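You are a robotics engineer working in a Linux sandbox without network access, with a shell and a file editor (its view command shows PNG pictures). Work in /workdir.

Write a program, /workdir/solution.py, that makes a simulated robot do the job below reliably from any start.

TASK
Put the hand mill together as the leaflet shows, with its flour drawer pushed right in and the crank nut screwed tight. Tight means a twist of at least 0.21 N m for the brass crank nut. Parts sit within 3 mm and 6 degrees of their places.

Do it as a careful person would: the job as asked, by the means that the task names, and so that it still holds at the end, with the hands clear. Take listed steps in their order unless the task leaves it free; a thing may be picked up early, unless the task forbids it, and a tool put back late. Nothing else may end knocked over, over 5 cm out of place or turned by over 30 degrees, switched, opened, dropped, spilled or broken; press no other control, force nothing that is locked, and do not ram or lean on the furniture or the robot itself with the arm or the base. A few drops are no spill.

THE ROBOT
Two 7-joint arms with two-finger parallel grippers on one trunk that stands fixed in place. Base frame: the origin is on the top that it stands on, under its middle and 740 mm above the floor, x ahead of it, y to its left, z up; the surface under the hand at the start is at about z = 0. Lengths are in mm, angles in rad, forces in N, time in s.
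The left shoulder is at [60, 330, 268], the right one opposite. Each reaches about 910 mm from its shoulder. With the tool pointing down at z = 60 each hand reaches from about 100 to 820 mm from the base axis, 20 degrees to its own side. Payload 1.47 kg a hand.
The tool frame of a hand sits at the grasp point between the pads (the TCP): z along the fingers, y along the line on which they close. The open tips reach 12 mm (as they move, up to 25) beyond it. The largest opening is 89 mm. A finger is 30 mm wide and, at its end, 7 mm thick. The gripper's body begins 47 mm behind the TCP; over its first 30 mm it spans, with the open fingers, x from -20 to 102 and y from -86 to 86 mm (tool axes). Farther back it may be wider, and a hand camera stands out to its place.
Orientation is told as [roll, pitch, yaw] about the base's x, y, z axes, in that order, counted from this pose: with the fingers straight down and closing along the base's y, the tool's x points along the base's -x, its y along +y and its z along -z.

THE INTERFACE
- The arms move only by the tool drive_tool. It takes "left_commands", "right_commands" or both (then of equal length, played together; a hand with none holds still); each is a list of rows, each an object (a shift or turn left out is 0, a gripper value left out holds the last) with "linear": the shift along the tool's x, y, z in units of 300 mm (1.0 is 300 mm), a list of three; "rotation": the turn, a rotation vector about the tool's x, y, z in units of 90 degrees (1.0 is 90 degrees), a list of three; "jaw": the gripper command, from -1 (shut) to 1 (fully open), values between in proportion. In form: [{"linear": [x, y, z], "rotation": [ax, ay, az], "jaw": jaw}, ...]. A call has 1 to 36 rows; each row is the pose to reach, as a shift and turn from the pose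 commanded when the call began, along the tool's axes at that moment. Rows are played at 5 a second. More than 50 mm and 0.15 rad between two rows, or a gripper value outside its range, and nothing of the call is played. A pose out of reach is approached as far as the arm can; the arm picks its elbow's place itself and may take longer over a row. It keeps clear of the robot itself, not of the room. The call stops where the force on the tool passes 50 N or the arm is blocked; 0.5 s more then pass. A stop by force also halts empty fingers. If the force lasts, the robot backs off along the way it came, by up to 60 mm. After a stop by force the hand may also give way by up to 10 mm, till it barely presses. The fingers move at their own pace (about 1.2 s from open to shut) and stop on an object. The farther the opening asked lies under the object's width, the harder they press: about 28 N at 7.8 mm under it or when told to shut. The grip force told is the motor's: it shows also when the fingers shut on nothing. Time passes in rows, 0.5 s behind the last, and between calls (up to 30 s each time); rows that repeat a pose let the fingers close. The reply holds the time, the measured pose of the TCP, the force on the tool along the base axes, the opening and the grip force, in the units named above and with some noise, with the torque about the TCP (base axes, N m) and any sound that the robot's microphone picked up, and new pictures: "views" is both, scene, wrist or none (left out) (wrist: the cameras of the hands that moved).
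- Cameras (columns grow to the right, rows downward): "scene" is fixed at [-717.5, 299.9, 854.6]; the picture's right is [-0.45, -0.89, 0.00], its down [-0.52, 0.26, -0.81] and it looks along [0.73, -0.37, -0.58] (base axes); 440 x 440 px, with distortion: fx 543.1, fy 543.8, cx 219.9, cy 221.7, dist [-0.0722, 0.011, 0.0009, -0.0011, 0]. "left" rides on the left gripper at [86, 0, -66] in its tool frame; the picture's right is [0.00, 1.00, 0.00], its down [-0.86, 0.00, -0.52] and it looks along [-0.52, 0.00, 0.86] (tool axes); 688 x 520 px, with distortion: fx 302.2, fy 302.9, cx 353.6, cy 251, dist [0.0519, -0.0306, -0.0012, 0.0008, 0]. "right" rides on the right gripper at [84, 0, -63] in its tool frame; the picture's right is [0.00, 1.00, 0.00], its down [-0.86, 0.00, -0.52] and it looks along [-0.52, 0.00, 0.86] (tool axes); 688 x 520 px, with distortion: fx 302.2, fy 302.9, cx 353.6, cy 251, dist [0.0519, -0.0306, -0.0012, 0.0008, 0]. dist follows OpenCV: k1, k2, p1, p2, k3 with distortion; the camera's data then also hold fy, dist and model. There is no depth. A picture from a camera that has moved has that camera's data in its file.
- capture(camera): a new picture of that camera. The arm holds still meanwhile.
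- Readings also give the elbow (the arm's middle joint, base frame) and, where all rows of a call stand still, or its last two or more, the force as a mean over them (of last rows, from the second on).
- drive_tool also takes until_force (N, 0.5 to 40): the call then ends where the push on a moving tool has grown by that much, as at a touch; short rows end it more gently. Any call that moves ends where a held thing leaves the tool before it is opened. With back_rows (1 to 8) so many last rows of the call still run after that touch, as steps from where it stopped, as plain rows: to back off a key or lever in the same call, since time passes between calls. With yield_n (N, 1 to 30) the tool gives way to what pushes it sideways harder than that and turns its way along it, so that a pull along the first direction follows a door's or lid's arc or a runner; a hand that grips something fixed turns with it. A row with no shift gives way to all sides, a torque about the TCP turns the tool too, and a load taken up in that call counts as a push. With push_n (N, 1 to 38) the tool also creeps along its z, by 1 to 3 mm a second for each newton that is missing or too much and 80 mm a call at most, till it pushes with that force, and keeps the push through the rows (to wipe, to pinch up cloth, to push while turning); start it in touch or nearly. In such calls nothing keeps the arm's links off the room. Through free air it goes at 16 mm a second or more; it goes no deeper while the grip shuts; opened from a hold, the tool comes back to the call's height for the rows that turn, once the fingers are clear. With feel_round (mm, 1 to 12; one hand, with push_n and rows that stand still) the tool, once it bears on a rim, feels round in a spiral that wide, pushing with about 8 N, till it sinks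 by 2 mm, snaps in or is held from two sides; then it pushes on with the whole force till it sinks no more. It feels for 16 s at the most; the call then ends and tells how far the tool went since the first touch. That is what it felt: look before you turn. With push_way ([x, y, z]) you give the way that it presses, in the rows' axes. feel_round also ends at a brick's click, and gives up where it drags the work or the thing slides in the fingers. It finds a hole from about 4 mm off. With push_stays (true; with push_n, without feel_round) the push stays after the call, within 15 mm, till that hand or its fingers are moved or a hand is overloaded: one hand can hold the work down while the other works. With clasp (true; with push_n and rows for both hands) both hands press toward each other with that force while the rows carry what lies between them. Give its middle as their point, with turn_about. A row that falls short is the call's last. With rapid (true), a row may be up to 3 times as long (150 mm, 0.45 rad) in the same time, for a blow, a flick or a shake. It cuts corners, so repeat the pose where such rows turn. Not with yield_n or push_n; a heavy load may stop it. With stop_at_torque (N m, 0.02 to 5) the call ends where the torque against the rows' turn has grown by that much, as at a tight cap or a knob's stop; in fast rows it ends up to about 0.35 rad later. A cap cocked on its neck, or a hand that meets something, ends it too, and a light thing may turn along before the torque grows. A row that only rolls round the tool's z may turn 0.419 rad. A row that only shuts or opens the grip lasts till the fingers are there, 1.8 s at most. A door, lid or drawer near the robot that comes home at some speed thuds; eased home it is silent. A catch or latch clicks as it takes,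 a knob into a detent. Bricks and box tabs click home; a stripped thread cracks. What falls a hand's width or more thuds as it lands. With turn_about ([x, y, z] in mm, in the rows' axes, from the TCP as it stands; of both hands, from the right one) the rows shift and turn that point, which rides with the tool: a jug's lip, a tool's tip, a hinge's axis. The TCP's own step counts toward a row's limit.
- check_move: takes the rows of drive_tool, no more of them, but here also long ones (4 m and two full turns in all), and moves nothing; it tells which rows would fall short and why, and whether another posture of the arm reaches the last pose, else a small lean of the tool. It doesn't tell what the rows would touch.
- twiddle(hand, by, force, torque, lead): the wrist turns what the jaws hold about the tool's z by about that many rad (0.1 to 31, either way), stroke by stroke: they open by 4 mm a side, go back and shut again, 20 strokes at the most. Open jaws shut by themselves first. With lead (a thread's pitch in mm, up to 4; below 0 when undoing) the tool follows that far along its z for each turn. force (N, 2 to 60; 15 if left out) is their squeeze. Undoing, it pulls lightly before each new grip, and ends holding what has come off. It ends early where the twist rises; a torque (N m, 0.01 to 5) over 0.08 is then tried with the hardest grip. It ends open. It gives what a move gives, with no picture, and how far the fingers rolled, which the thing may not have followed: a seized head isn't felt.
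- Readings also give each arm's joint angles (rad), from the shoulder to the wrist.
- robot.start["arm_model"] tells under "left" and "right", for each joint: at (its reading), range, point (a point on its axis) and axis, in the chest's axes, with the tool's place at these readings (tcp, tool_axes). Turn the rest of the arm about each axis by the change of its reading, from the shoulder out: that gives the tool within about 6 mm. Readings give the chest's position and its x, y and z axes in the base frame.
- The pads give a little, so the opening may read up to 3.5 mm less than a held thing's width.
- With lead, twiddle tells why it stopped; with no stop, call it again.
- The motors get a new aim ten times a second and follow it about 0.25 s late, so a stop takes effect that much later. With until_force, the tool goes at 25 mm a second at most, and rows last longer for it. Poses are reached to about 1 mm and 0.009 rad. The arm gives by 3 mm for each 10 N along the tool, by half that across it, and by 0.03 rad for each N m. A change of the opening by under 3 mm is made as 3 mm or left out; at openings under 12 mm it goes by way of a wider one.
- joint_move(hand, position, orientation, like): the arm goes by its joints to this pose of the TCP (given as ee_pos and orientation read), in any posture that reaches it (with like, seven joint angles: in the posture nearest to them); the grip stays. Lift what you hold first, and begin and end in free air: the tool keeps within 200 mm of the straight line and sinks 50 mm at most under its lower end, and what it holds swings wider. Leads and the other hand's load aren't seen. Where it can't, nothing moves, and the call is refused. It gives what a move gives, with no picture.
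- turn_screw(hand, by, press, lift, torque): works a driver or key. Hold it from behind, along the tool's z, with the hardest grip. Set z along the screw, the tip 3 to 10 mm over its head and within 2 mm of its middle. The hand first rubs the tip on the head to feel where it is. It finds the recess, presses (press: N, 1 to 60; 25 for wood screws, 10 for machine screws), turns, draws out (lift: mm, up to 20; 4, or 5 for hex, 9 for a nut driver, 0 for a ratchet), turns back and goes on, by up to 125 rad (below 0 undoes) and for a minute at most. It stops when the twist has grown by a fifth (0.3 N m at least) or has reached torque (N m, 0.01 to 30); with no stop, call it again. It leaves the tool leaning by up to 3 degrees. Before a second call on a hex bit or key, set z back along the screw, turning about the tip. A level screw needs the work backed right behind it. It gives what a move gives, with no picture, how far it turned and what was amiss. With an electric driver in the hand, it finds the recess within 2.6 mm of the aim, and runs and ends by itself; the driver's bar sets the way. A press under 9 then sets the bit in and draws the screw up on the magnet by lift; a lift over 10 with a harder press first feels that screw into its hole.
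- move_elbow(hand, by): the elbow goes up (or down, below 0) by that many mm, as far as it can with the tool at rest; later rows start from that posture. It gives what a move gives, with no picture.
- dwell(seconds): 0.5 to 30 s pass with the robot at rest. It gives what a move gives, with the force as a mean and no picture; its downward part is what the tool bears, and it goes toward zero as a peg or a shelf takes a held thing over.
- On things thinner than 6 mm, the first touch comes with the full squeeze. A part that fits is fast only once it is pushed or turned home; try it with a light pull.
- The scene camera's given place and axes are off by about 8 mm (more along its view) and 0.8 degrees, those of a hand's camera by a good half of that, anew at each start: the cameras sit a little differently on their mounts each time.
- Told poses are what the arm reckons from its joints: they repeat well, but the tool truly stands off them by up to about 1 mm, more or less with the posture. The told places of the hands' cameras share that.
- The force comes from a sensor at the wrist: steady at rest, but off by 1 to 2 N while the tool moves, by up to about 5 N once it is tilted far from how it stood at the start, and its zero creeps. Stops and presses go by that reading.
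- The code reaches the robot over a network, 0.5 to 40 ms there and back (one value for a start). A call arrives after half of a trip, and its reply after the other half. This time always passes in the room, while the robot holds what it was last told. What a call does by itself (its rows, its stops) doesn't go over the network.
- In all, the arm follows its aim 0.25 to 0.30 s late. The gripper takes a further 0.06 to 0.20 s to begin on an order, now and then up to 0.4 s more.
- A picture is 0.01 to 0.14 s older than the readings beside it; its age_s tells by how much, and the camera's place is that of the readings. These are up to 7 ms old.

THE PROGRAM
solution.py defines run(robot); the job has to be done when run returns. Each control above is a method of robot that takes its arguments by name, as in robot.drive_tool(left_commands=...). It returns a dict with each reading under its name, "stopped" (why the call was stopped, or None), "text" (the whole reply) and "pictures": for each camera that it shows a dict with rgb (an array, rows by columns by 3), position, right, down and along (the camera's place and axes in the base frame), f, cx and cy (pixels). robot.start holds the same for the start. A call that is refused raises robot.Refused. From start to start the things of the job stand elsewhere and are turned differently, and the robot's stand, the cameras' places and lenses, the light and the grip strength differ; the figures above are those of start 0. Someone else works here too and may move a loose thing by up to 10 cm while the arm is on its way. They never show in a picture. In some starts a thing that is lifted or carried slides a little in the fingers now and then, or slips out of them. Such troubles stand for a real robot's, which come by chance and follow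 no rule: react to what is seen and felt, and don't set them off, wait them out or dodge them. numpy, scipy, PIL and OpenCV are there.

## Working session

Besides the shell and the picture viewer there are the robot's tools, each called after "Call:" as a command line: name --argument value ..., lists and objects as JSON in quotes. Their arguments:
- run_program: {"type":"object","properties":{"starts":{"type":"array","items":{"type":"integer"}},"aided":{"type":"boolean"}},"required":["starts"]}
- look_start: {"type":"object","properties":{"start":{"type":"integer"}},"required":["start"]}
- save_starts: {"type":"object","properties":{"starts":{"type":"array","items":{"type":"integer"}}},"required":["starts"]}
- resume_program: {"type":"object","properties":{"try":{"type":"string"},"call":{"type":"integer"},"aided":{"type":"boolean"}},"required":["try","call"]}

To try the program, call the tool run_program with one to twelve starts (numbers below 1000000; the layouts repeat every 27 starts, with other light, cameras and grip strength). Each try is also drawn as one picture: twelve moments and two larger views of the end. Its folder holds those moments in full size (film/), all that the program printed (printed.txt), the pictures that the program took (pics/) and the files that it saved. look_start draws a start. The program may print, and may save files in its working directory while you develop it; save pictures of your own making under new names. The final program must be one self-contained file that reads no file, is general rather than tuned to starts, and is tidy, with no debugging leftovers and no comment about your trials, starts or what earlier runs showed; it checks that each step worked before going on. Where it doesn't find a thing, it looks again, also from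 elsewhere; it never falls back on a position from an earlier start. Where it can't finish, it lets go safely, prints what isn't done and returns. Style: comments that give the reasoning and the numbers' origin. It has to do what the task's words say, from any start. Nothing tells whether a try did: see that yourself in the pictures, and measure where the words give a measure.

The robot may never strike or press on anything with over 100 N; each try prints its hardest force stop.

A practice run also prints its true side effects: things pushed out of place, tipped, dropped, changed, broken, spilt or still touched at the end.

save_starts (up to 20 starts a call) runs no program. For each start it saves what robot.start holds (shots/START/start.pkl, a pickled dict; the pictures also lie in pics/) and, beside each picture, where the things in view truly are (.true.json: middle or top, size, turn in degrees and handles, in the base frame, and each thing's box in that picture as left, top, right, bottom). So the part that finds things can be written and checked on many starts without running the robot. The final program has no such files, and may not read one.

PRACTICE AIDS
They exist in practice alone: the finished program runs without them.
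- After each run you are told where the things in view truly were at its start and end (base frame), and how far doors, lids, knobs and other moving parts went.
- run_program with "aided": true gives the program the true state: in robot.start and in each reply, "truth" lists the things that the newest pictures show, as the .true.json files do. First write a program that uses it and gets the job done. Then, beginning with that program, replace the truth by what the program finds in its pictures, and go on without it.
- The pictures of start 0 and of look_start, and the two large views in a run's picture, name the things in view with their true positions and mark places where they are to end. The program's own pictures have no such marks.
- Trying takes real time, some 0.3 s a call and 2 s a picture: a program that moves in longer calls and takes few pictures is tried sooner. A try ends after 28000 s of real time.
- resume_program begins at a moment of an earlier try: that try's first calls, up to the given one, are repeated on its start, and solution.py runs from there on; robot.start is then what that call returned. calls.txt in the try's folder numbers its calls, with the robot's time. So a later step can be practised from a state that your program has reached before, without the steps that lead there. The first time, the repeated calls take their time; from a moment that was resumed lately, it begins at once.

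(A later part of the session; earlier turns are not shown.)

View /workdir/dev/scenes0.png

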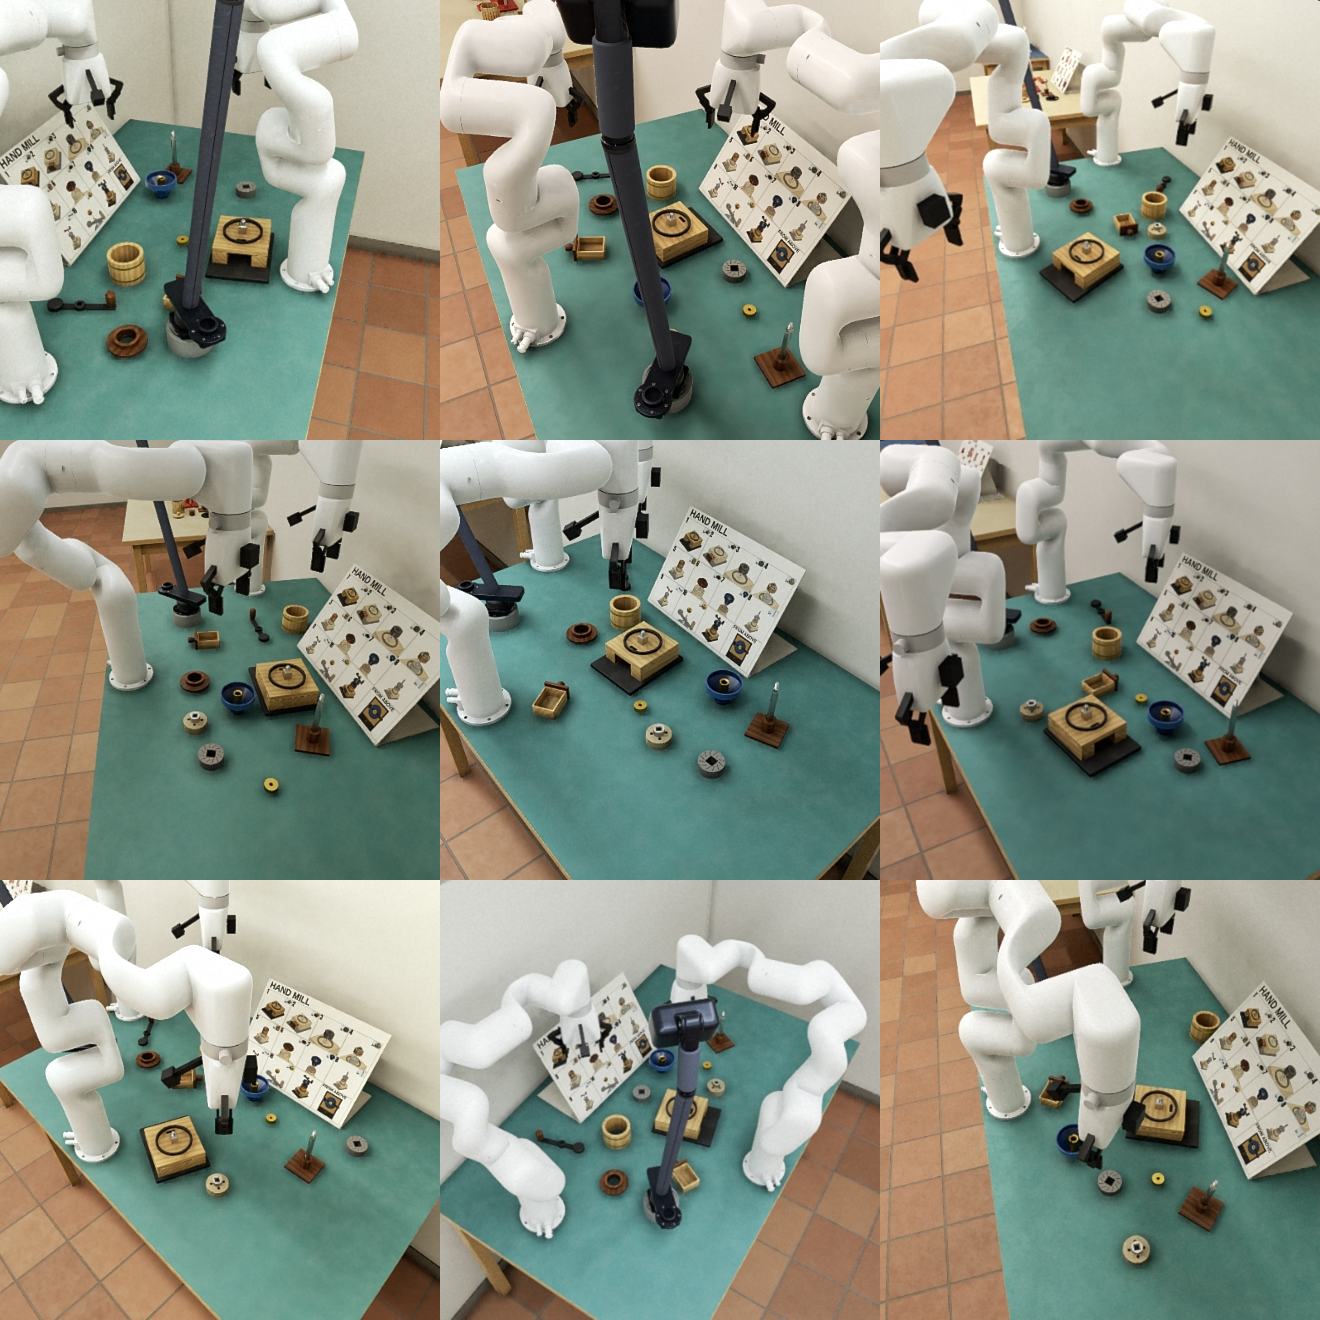

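View /workdir/dev/lay0.png

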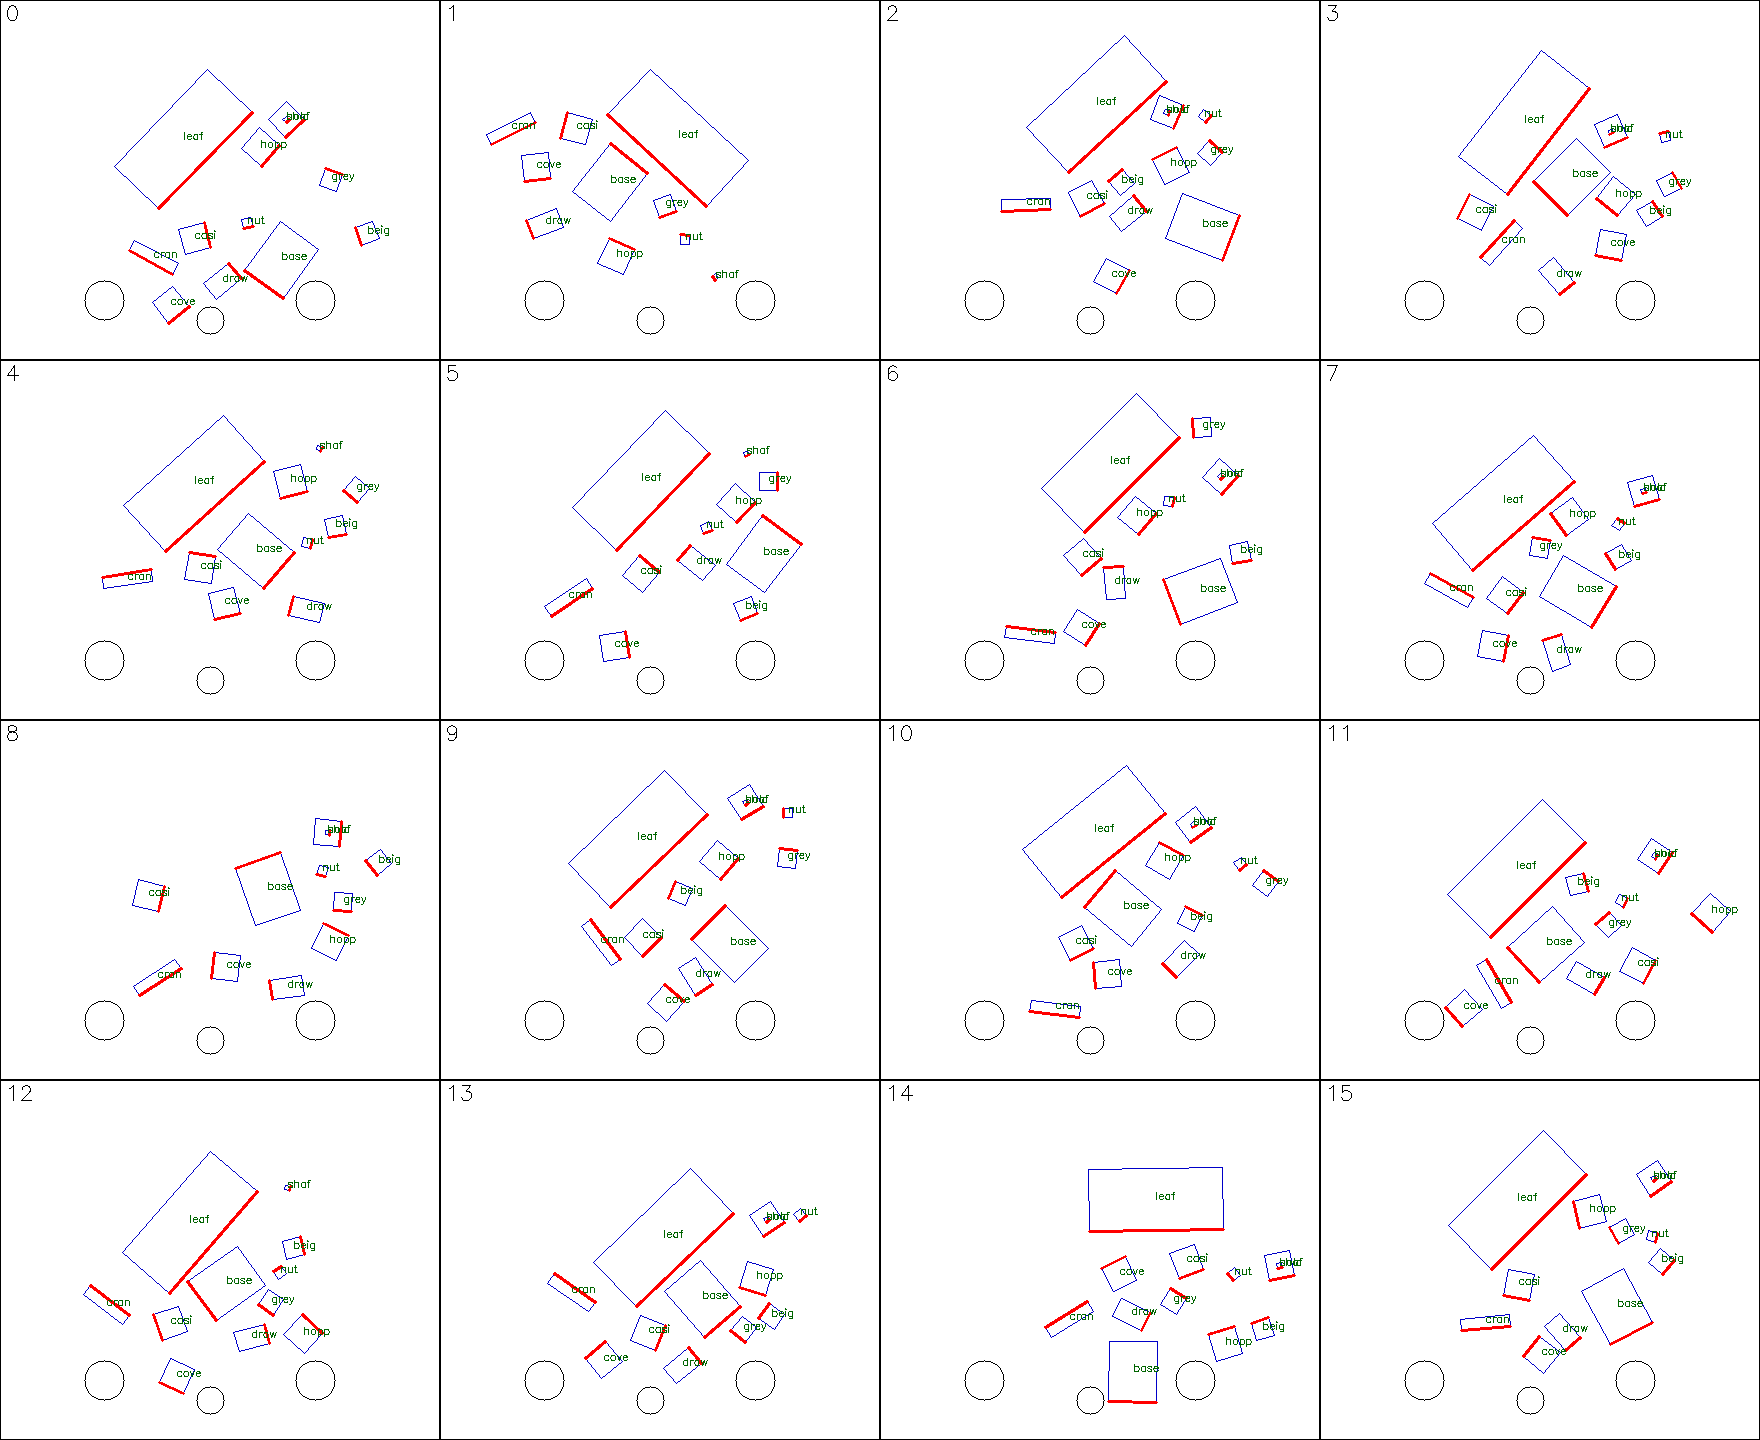

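View /workdir/dev/lay1.png

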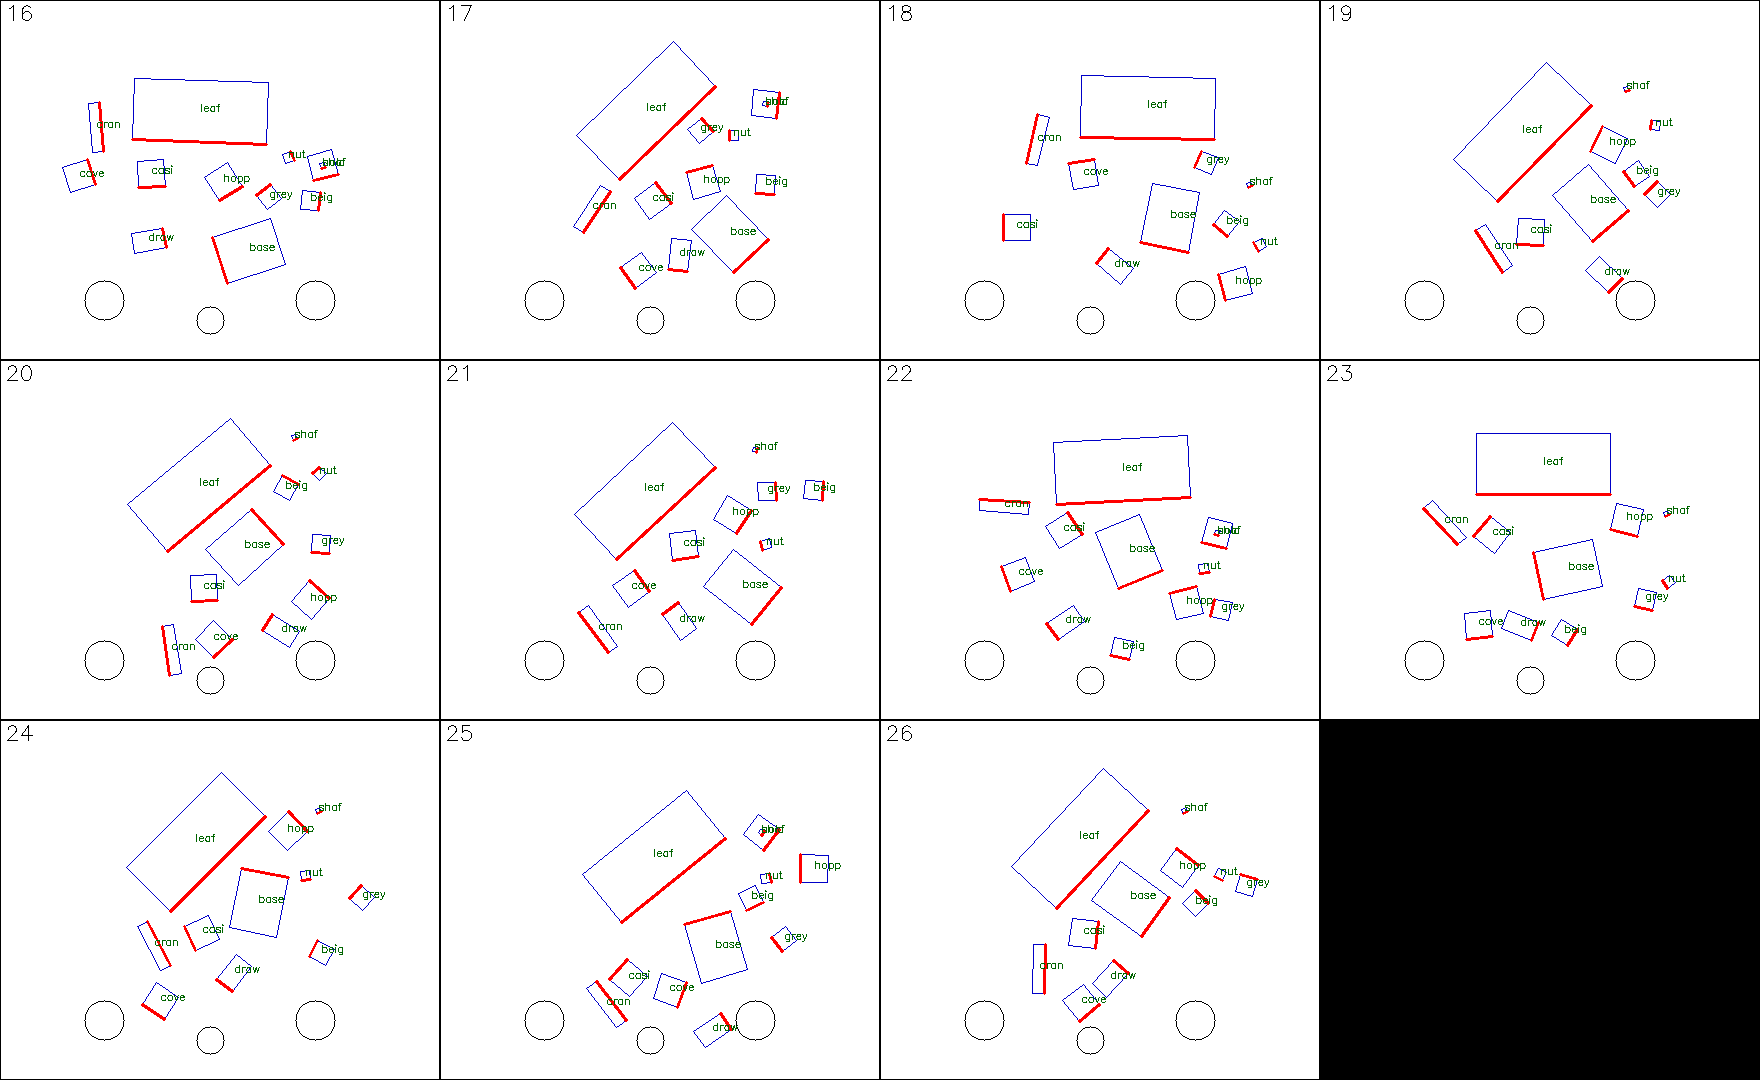

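```bash
cd /workdir; cat > dev/xlib.py <<'E'
import numpy as np, cv2, pickle, math
from scipy.spatial.transform import Rotation as Rot
R0=np.diag([-1.,1.,-1.])
def Rz(a): 
    c,s=math.cos(a),math.sin(a); return np.array([[c,-s,0],[s,c,0],[0,0,1.]])
def rpy2R(o): return Rot.from_euler('xyz',o).as_matrix()@R0
def R2rpy(R): return Rot.from_matrix(R@R0).as_euler('xyz')
def down(yaw): return Rz(yaw)@R0
CAMR=np.array([[0,1,0],[-0.8555,0,-0.5178],[-0.5178,0,0.8555]]).T
CAMP=np.array([85.,0,-65])
class X:
    def __init__(s,robot):
        s.r=robot; s.last=robot.start; s.n=0; s.truth={}; s.upd(robot.start)
    def upd(s,rep):
        s.last=rep
        for t in rep.get('truth',[]) or []:
            if isinstance(t,dict): s.truth[t['name']]=t
        return rep
    def pose(s,h): return np.array(s.last[h+'_ee_pos'],float), rpy2R(s.last[h+'_orientation'])
    def rows(s,h,p,R,step=45,astep=0.14,jaw=None,n=None):
        p0,Ra=s.pose(h)
        d=Ra.T@(np.array(p)-p0); rv=Rot.from_matrix(Ra.T@R).as_rotvec()
        n=n or max(1,int(np.ceil(max(np.linalg.norm(d)/step,np.linalg.norm(rv)/astep))))
        rows=[]
        for i in range(1,n+1):
            r={'linear':list(d*i/n/300),'rotation':list(rv*i/n/(np.pi/2))}
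            if jaw is not None: r['jaw']=jaw
            rows.append(r)
        return rows
    def move(s,h,p,R=None,step=45,astep=0.14,jaw=None,**kw):
        if R is None: R=s.pose(h)[1]
        while True:
            rows=s.rows(h,p,R,step,astep,jaw)
            rep=s.upd(s.r.drive_tool(**{h+'_commands':rows[:36]},**kw))
            if len(rows)<=36 or rep['stopped']: break
        q,Q=s.pose(h)
        e=np.linalg.norm(q-p); a=Rot.from_matrix(Q.T@R).magnitude()
        if rep['stopped'] or e>2 or a>0.02: print('move',h,np.round(p,1),'err',round(e,1),round(a,3),rep['stopped'],rep[h+'_contact_force'])
        return rep
    def jaw(s,h,w):
        rep=s.upd(s.r.drive_tool(**{h+'_commands':[{'jaw':float(np.clip(w/44.4-1,-1,1))}]})); return rep
    def jm(s,h,p,R,**kw):
        try:
            return s.upd(s.r.joint_move(hand=h,position=list(map(float,p)),orientation=list(map(float,R2rpy(R))),**kw))
        except s.r.Refused as e: print('refused',e)
    def cap(s,h,tag=''):
        rep=s.upd(s.r.capture(camera=h)); s.n+=1
        d={k:v for k,v in rep.items() if k!='text'}
        pickle.dump(d,open(f'cap_{s.n:03d}_{tag}.pkl','wb'))
        cv2.imwrite(f'cap_{s.n:03d}_{tag}.png',rep['pictures'][h]['rgb'][:,:,::-1])
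        return rep['pictures'][h]
def lookpose(target,along,dist,right):
    along=np.array(along,float);along/=np.linalg.norm(along)
    right=np.array(right,float);right-=along*(right@along);right/=np.linalg.norm(right)
    Rc=np.array([right,np.cross(along,right),along]).T
    R=Rc@CAMR.T
    R=Rot.from_matrix(R).as_matrix()
    return np.array(target)-along*dist-R@CAMP,R
E
cat > dev/e1.py <<'E'
def run(robot):
    x=X(robot)
    print(type(robot.start['truth']), str(robot.start['truth'])[:300])
    T=x.truth
    L=T['mill leaflet']; c=np.array(L['centre']); Q=Rz(np.radians(L['yaw']))
    n=Q@np.array([0,-0.89,0.45]); up=Q@np.array([0,0.45,0.89]); rt=Q@np.array([1.,0,0])
    fc=c+Q@np.array([0,-29,0])
    h='left'
    al=-n-0.35*up
    for u,v,d in [(0,0,260),(-110,60,175),(0,60,175),(110,60,175),(110,-50,175),(0,-50,175),(-110,-50,175)]:
        p,R=lookpose(fc+rt*u+up*v,al,d,-rt)
        print(p,R2rpy(R))
        rep=x.move(h,p,R)
        print(rep['text'] if u==0 and v==0 else '')
        x.cap(h,'leaf')
E
cat dev/xlib.py dev/e1.py > solution.py
```

```text
(no output)
```

Call:
run_program --starts '[4]' --aided true

```text
start 4: the program crashed; ended at 2 s after 2 calls; force stops 0; side effects: none; picture: runs/004_start4/film.png
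truly, at the start (base frame, mm): hand mill base middle [403.0, -144.0, 49.0], turned -40.0 degrees; flour drawer middle [220.0, -302.0, 20.0], turned 167.0 degrees; grey bed stone middle [596.0, -458.0, 12.0], turned -130.0 degrees; beige runner stone middle [479.0, -392.0, 20.0], turned -79.0 degrees; stone casing middle [350.0, 31.0, 33.0], turned 81.0 degrees; mill cover middle [239.0, -45.0, 14.0], turned -76.0 degrees; blue hopper middle [621.0, -251.0, 30.0], turned -75.0 degrees; drive shaft middle [723.0, -341.0, 80.0], turned -24.0 degrees; mill crank middle [315.0, 258.0, 23.0], turned 99.0 degrees; brass crank nut middle [428.0, -303.0, 9.0], turned -16.0 degrees; mill leaflet middle [613.0, 49.0, 133.0], turned -48.0 degrees
truly, at the end (base frame, mm): hand mill base middle [403.0, -144.0, 49.0], turned -40.0 degrees; flour drawer middle [220.0, -302.0, 20.0], turned 167.0 degrees; grey bed stone middle [596.0, -458.0, 12.0], turned -130.0 degrees; beige runner stone middle [479.0, -392.0, 20.0], turned -79.0 degrees; stone casing middle [350.0, 31.0, 33.0], turned 81.0 degrees; mill cover middle [239.0, -45.0, 14.0], turned -76.0 degrees; blue hopper middle [621.0, -251.0, 30.0], turned -75.0 degrees; drive shaft middle [723.0, -341.0, 80.0], turned -24.0 degrees; mill crank middle [315.0, 258.0, 23.0], turned 99.0 degrees; brass crank nut middle [428.0, -303.0, 9.0], turned -16.0 degrees; mill leaflet middle [613.0, 49.0, 133.0], turned -48.0 degrees
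<class 'list'> [{'name': 'hand mill base', 'centre': [403.0, -144.0, 49.0], 'size': [150.0, 190.0, 98.0], 'yaw': -40.0, 'tilt': 0, 'foot_top_z': [0.0, 98.0]}, {'name': 'flour drawer', 'centre': [220.0, -302.0, 20.0], 'size': [62.0, 100.0, 40.0], 'yaw': 167.0, 'tilt': 0, 'foot_top_z': [0.0, 40.0]}, {'name': 'grey b
[529.74380234 -25.96421709 275.66361721] [ 5.55111512e-17 -2.21711390e-01  7.33038286e-01]
t: 1.9
left_ee_pos: [529.8, -26.3, 274.8]
left_orientation: [0.002, -0.223, 0.73]
left_contact_force: [-0.2, -0.1, 0.0]
left_moment: [0.0, -0.03, 0.0]
left_grip_width: 88.8
left_grasp_force: 0.0
left_joint angles: [0.808, 0.372, -0.096, 1.443, -0.194, 1.307, -1.642]
left_elbow: [171.0, 221.0, 522.0]
right_ee_pos: [386.3, -255.0, 350.4]
right_orientation: [0.0, 0.0, 0.0]
right_contact_force: [0.0, 0.0, 0.1]
right_moment: [0.0, 0.0, 0.0]
right_grip_width: 88.8
right_grasp_force: 0.0
right_joint angles: [1.108, -0.637, -0.614, 2.129, -0.351, 1.557, -2.545]
right_elbow: [24.0, -469.1, 529.1]
left joints allow a turn about the tool's z of: [1.396, -5.236]
chest position: [-0.0, -0.1, 268.0]
chest axes: [[1.0, -0.0001, 0.0], [0.0001, 1.0, 0.0], [0.0, 0.0, 1.0]]
[519.99511884 113.27762912 267.80440167] [ 5.55111512e-17 -2.21711390e-01  7.33038286e-01]
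Traceback (most recent call last):
  File "solution.py", line 71, in run
    rep=x.move(h,p,R)
  File "solution.py", line 33, in move
    rows=s.rows(h,p,R,step,astep,jaw)
  File "solution.py", line 21, in rows
    p0,Ra=s.pose(h)
          ~~~~~~^^^
  File "solution.py", line 19, in pose
    def pose(s,h): return np.array(s.last[h+'_ee_pos'],float), rpy2R(s.last[h+'_orientation'])
                                   ~~~~~~^^^^^^^^^^^^^
KeyError: 'left_ee_pos'
```

```bash
cd /workdir; sed -i 's/        s.last=rep$/        s.last={**s.last,**rep}/' dev/xlib.py; sed -i "s/d={k:v for k,v in rep.items() if k!='text'}/d={k:v for k,v in s.last.items() if k!='text'}/" dev/xlib.py; sed -i "s/print(rep\['text'\].*//; s/print(type(robot.*//" dev/e1.py; cat dev/xlib.py dev/e1.py > solution.py; ls runs/004_start4; python3 -c "
import pickle
s=pickle.load(open('runs/004_start4/cap_001_leaf.pkl','rb')); print(s.keys())"
```

```text
calls.txt
cap_001_leaf.pkl
cap_001_leaf.png
film
film.png
pics
printed.txt
solution.py
dict_keys(['stopped', 'taken', 'truth', 'pictures'])
```

Call:
run_program --starts '[4]' --aided true

```text
start 4: the program ran to its end; ended at 11 s after 14 calls; force stops 0; side effects: none; picture: runs/005_start4/film.png
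truly, at the start (base frame, mm): hand mill base middle [403.0, -144.0, 49.0], turned -40.0 degrees; flour drawer middle [220.0, -302.0, 20.0], turned 167.0 degrees; grey bed stone middle [596.0, -458.0, 12.0], turned -130.0 degrees; beige runner stone middle [479.0, -392.0, 20.0], turned -79.0 degrees; stone casing middle [350.0, 31.0, 33.0], turned 81.0 degrees; mill cover middle [239.0, -45.0, 14.0], turned -76.0 degrees; blue hopper middle [621.0, -251.0, 30.0], turned -75.0 degrees; drive shaft middle [723.0, -341.0, 80.0], turned -24.0 degrees; mill crank middle [315.0, 258.0, 23.0], turned 99.0 degrees; brass crank nut middle [428.0, -303.0, 9.0], turned -16.0 degrees; mill leaflet middle [613.0, 49.0, 133.0], turned -48.0 degrees
truly, at the end (base frame, mm): hand mill base middle [403.0, -144.0, 49.0], turned -40.0 degrees; flour drawer middle [220.0, -302.0, 20.0], turned 167.0 degrees; grey bed stone middle [596.0, -458.0, 12.0], turned -130.0 degrees; beige runner stone middle [479.0, -392.0, 20.0], turned -79.0 degrees; stone casing middle [350.0, 31.0, 33.0], turned 81.0 degrees; mill cover middle [239.0, -45.0, 14.0], turned -76.0 degrees; blue hopper middle [621.0, -251.0, 30.0], turned -75.0 degrees; drive shaft middle [723.0, -341.0, 80.0], turned -24.0 degrees; mill crank middle [315.0, 258.0, 23.0], turned 99.0 degrees; brass crank nut middle [428.0, -303.0, 9.0], turned -16.0 degrees; mill leaflet middle [613.0, 49.0, 133.0], turned -48.0 degrees
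[529.74380234 -25.96421709 275.66361721] [ 5.55111512e-17 -2.21711390e-01  7.33038286e-01]
[519.99511884 113.27762912 267.80440167] [ 5.55111512e-17 -2.21711390e-01  7.33038286e-01]
[593.59948554  31.53169832 267.80440167] [ 5.55111512e-17 -2.21711390e-01  7.33038286e-01]
[667.20385224 -50.21423249 267.80440167] [ 5.55111512e-17 -2.21711390e-01  7.33038286e-01]
move left [667.2 -50.2 267.8] err 23.9 0.003 None [-0.2, -0.2, 0.0]
[630.41818338 -83.3361975  169.90440167] [ 5.55111512e-17 -2.21711390e-01  7.33038286e-01]
[556.81381668  -1.5902667  169.90440167] [ 5.55111512e-17 -2.21711390e-01  7.33038286e-01]
[483.20944998  80.1556641  169.90440167] [ 5.55111512e-17 -2.21711390e-01  7.33038286e-01]
```

```bash
cd /workdir; python3 -c "
import cv2,numpy as np
I=[cv2.imread(f'runs/005_start4/cap_{i:03d}_leaf.png')[::-1,::-1] for i in range(1,8)]
cv2.imwrite('dev/v.png',cv2.resize(I[0],None,fx=2,fy=2,interpolation=cv2.INTER_CUBIC))
cv2.imwrite('dev/v2.png',np.vstack([np.hstack([I[1],I[2],I[3]]),np.hstack([I[6],I[5],I[4]])]))
"
```

```text
(no output)
```

View /workdir/dev/v.png

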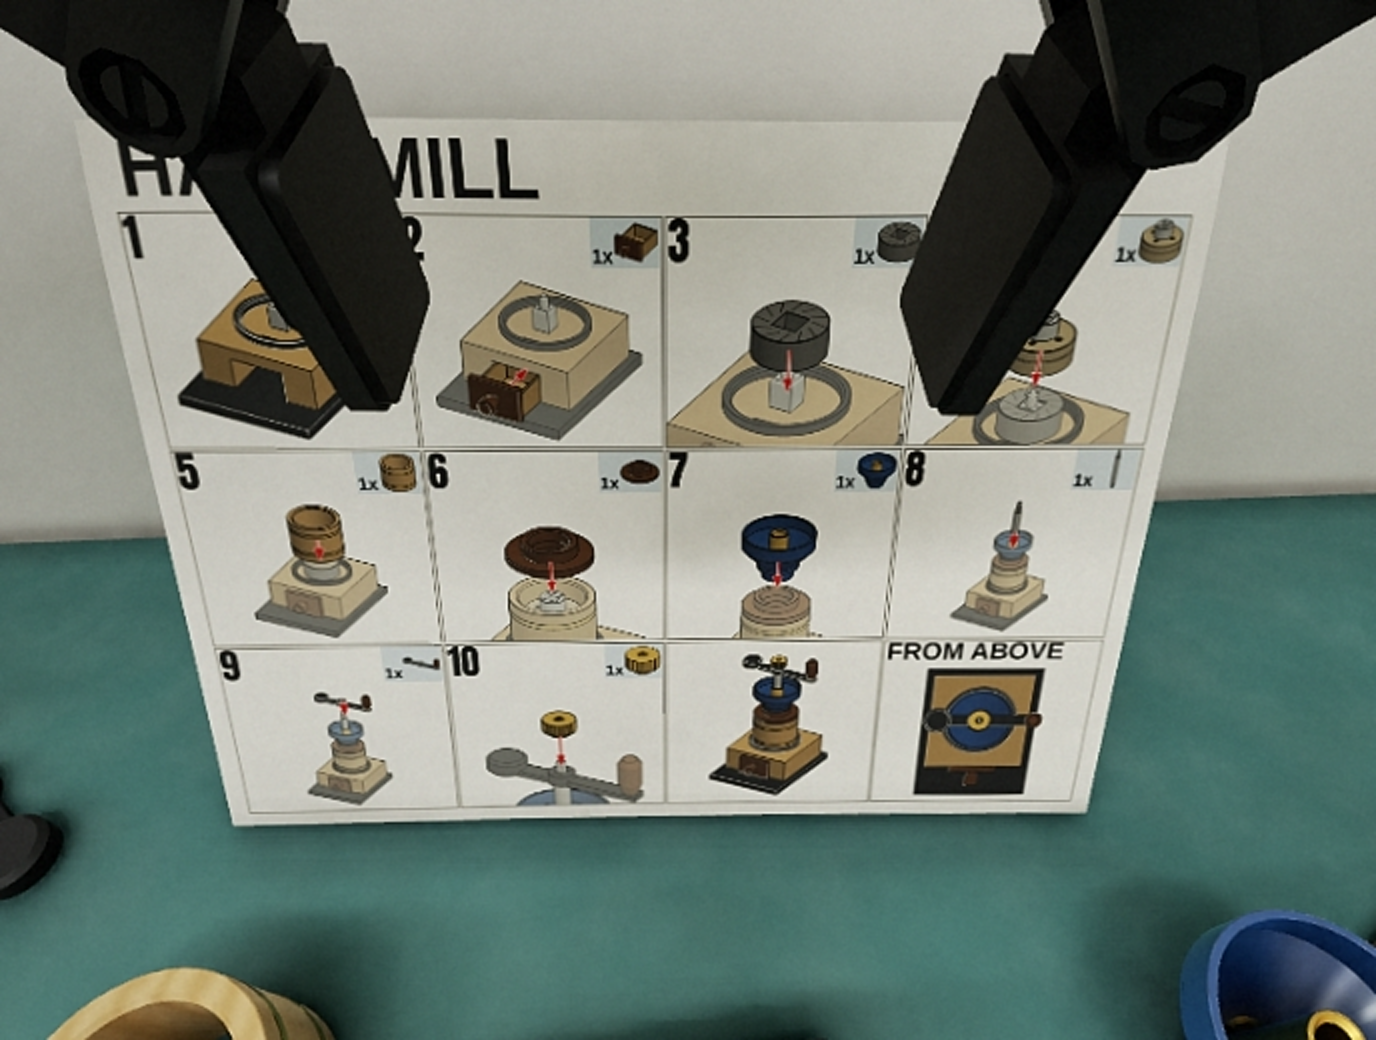

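View /workdir/dev/v2.png

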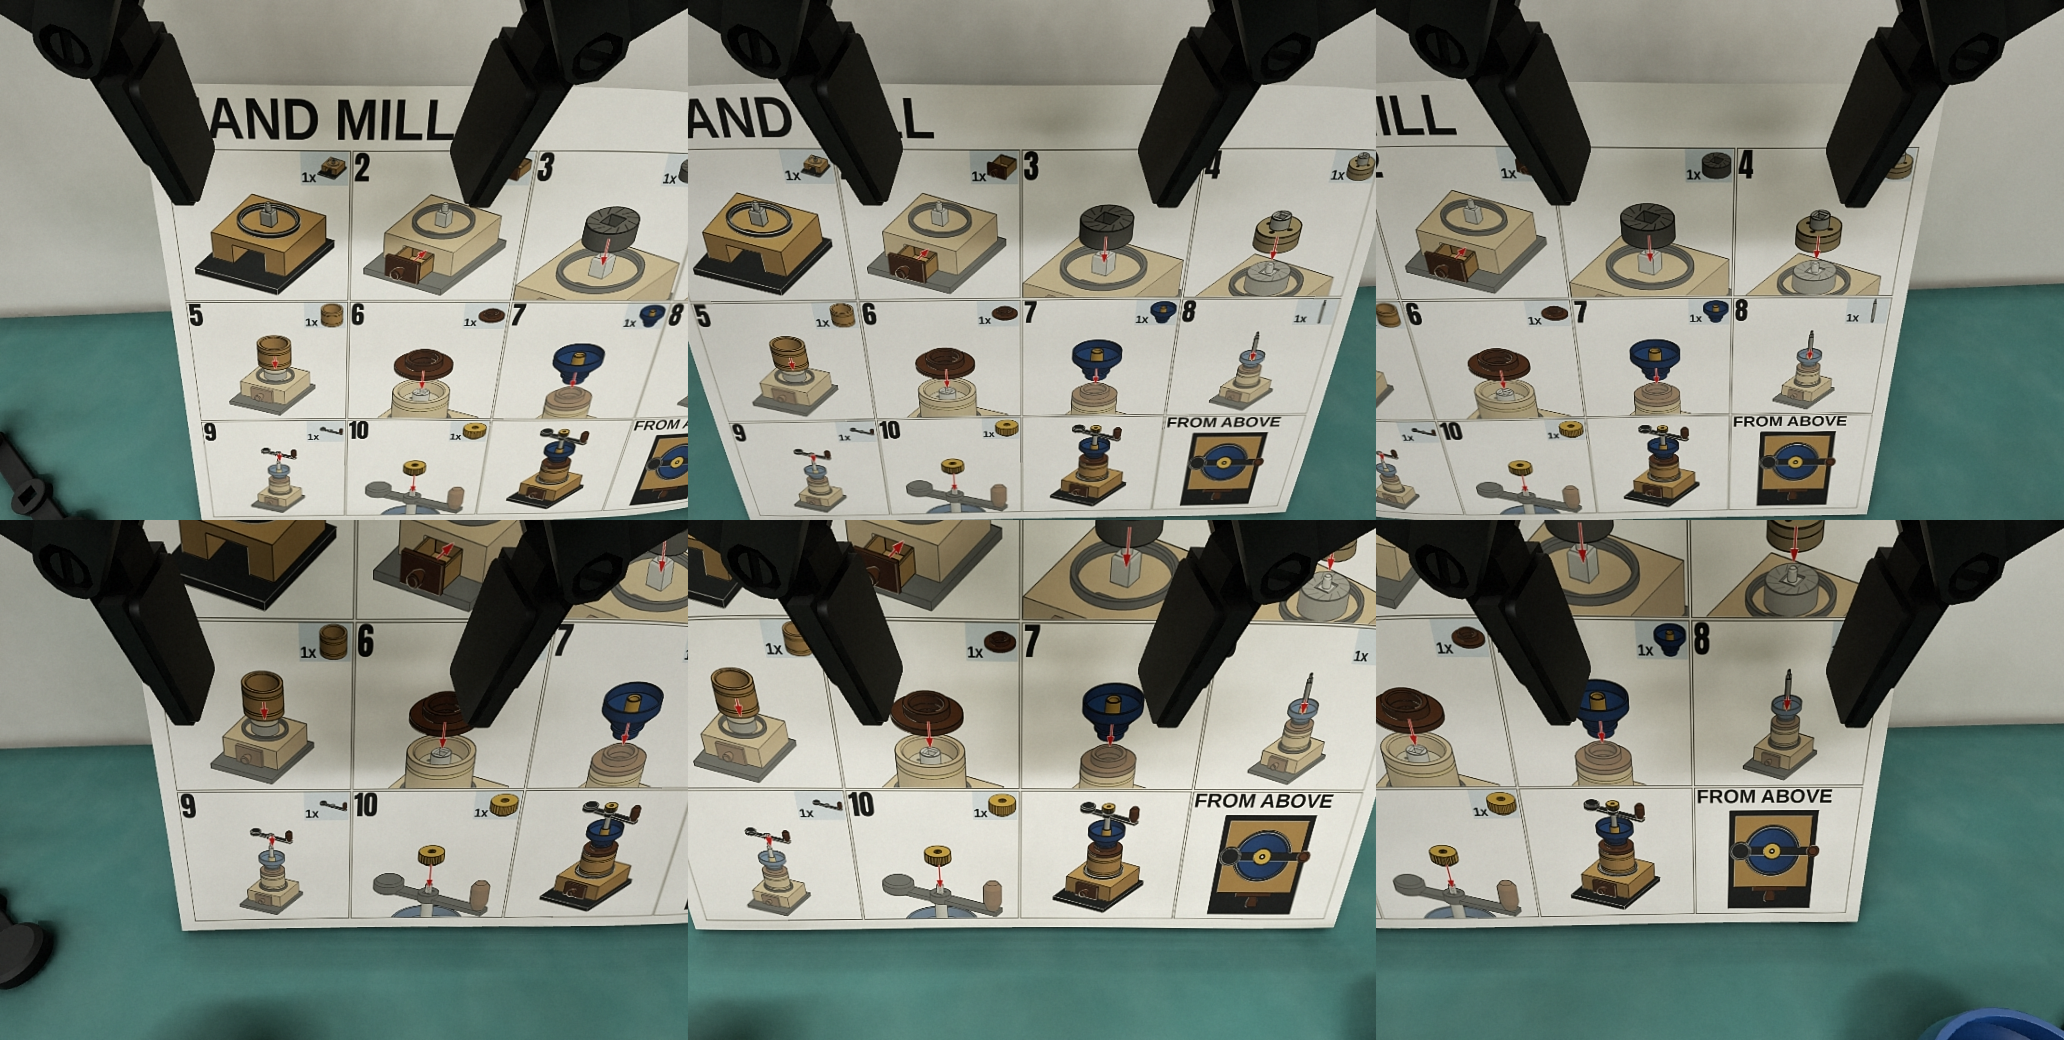

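```bash
cd /workdir; cat > dev/e2.py <<'E'
def run(robot):
    x=X(robot)
    T=dict(x.truth)
    plan=[('right','flour drawer',[0,1.2,-0.8]),('right','hand mill base',[0,1.0,-0.8,0.5]),('right','brass crank nut',[0,1.2,-1.2]),('right','beige runner stone',[0,1.2,-1.2]),('right','grey bed stone',[0,1.2,-1.2]),('right','blue hopper',[0,0.8,-0.4]),('right','drive shaft',[0,0.6,-0.6]),
      ('left','stone casing',[0,-1.0,0.6]),('left','mill cover',[0,-1.2,-0.6]),('left','mill crank',[0,1.2,-1.2])]
    for h,n,yaws in plan:
        t=T[n]; top=np.array(t['centre'][:2]+[t['foot_top_z'][1]])
        p,_=x.pose(h); x.move(h,[p[0],p[1],max(p[2],230)])
        first=True
        for k,y in enumerate([yaws[0]]+yaws):
            tilt=0.15 if k==0 else 0.545
            al=Rz(y)@np.array([np.sin(tilt),0,-np.cos(tilt)])
            p,R=lookpose(top,al,(150 if k==0 else 140)+(25 if 'base' in n else 0),Rz(y)@np.array([0,1.,0]))
            if 'nut' in n or 'crank' in n or 'cover' in n or 'bed' in n: p[2]+=5
            if first: x.move(h,[p[0],p[1],230],R); first=False
            x.move(h,p,R)
            x.cap(h,n.split()[-2]+n.split()[-1])
        if n=='drive shaft':
            p,_=x.pose(h); x.move(h,[p[0],p[1],260]); x.move(h,[400,-450,300],down(0))
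E
cat dev/xlib.py dev/e2.py > solution.py
```

```text
(no output)
```

Call:
run_program --starts '[4]' --aided true

```text
start 4: the program ran to its end; ended at 112 s after 104 calls; force stops 0; side effects: none; picture: runs/006_start4/film.png
truly, at the start (base frame, mm): hand mill base middle [403.0, -144.0, 49.0], turned -40.0 degrees; flour drawer middle [220.0, -302.0, 20.0], turned 167.0 degrees; grey bed stone middle [596.0, -458.0, 12.0], turned -130.0 degrees; beige runner stone middle [479.0, -392.0, 20.0], turned -79.0 degrees; stone casing middle [350.0, 31.0, 33.0], turned 81.0 degrees; mill cover middle [239.0, -45.0, 14.0], turned -76.0 degrees; blue hopper middle [621.0, -251.0, 30.0], turned -75.0 degrees; drive shaft middle [723.0, -341.0, 80.0], turned -24.0 degrees; mill crank middle [315.0, 258.0, 23.0], turned 99.0 degrees; brass crank nut middle [428.0, -303.0, 9.0], turned -16.0 degrees; mill leaflet middle [613.0, 49.0, 133.0], turned -48.0 degrees
truly, at the end (base frame, mm): hand mill base middle [403.0, -144.0, 49.0], turned -40.0 degrees; flour drawer middle [220.0, -302.0, 20.0], turned 167.0 degrees; grey bed stone middle [596.0, -458.0, 12.0], turned -130.0 degrees; beige runner stone middle [479.0, -392.0, 20.0], turned -79.0 degrees; stone casing middle [350.0, 31.0, 33.0], turned 81.0 degrees; mill cover middle [239.0, -45.0, 14.0], turned -76.0 degrees; blue hopper middle [621.0, -251.0, 30.0], turned -75.0 degrees; drive shaft middle [723.0, -341.0, 80.0], turned -24.0 degrees; mill crank middle [315.0, 258.0, 23.0], turned 99.0 degrees; brass crank nut middle [428.0, -303.0, 9.0], turned -16.0 degrees; mill leaflet middle [613.0, 49.0, 133.0], turned -48.0 degrees; shaft holder middle [723.0, -341.0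, 20.0], turned -24.0 degrees
move right [ 224.5 -290.4   94.8] err 12.7 1.055 None [0.0, 0.0, -0.5]
move right [ 228.7 -310.9   94.8] err 11.1 0.945 None [0.0, -0.1, -0.5]
move right [ 232.3 -300.5  230. ] err 78.9 0.003 None [0.2, 0.1, -0.5]
move right [ 432.5 -291.4   76.8] err 2.1 0.237 None [0.1, -0.1, 0.1]
move right [ 483.5 -380.4   94.8] err 5.3 0.498 None [0.0, 0.0, -0.1]
move right [ 600.5 -446.4   83.8] err 9.2 0.772 None [0.2, 0.1, -0.3]
move right [ 652.1 -251.   230. ] err 12.8 0.074 None [0.0, 0.3, -0.4]
move right [ 629.7 -242.1  114.8] err 2.9 0.014 None [0.1, 0.5, -0.8]
move right [ 632.5 -255.9  114.8] err 3.6 0.012 None [0.1, 0.2, -0.1]
move right [ 754.1 -341.   230. ] err 73.8 0.276 None [0.1, -0.1, -0.3]
move right [ 754.1 -341.   207.7] err 76.4 0.276 None [0.1, 0.3, -0.4]
move right [ 733.3 -334.   206.8] err 4.2 0.293 None [0.1, 0.3, -0.2]
move left [346.1 258.  230. ] err 90.9 0.206 stopped in row 8 (left hand): the arm was blocked (forearm on something outside); the commanded pose is now the measured one [-0.3, -0.1, 0.1]
move left [346.1 258.  106.7] err 108.6 0.147 stopped in row 3 (left hand): the arm was blocked (forearm on something outside); the commanded pose is now the measured one [-0.3, 0.2, 0.1]
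move left [319.5 246.4 105.8] err 4.8 0.135 stopped in row 18 (left hand): the arm was blocked (forearm on something outside); the commanded pose is now the measured one [-0.1, 0.2, 0.2]
```

```bash
cd /workdir; cat > dev/mont.py <<'E'
import sys,cv2,numpy as np
def mont(ims,cols,out,labels=None):
    h=max(i.shape[0] for i in ims);w=max(i.shape[1] for i in ims)
    rows=(len(ims)+cols-1)//cols
    M=np.zeros((rows*h,cols*w,3),np.uint8)
    for k,i in enumerate(ims):
        M[k//cols*h:k//cols*h+i.shape[0],k%cols*w:k%cols*w+i.shape[1]]=i
        if labels: cv2.putText(M,str(labels[k]),(k%cols*w+3,k//cols*h+14),0,0.45,(0,255,255),1)
    cv2.imwrite(out,M)
if __name__=='__main__':
    cols=int(sys.argv[1]); sc=float(sys.argv[2]); crop=eval(sys.argv[3]); fs=sys.argv[4:]
    ims=[cv2.imread(f) for f in fs]
    if crop: ims=[i[crop[1]:crop[3],crop[0]:crop[2]] for i in ims]
    ims=[cv2.resize(i,None,fx=sc,fy=sc,interpolation=cv2.INTER_CUBIC if sc>1 else cv2.INTER_AREA) for i in ims]
    mont(ims,cols,'/workdir/dev/v.png',[f.split('/')[-1][:-4] for f in fs])
E
ls runs/006_start4/*.png | xargs -n1 basename | tr '\n' ' '; python3 dev/mont.py 3 1.3 "(150,60,560,420)" runs/006_start4/cap_00[1-9]*.png
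```

```text
cap_001_flourdrawer.png cap_002_flourdrawer.png cap_003_flourdrawer.png cap_004_flourdrawer.png cap_005_millbase.png cap_006_millbase.png cap_007_millbase.png cap_008_millbase.png cap_009_millbase.png cap_010_cranknut.png cap_011_cranknut.png cap_012_cranknut.png cap_013_cranknut.png cap_014_runnerstone.png cap_015_runnerstone.png cap_016_runnerstone.png cap_017_runnerstone.png cap_018_bedstone.png cap_019_bedstone.png cap_020_bedstone.png cap_021_bedstone.png cap_022_bluehopper.png cap_023_bluehopper.png cap_024_bluehopper.png cap_025_bluehopper.png cap_026_driveshaft.png cap_027_driveshaft.png cap_028_driveshaft.png cap_029_driveshaft.png cap_030_stonecasing.png cap_031_stonecasing.png cap_032_stonecasing.png cap_033_stonecasing.png cap_034_millcover.png cap_035_millcover.png cap_036_millcover.png cap_037_millcover.png cap_038_millcrank.png cap_039_millcrank.png cap_040_millcrank.png cap_041_millcrank.png film.png 
```

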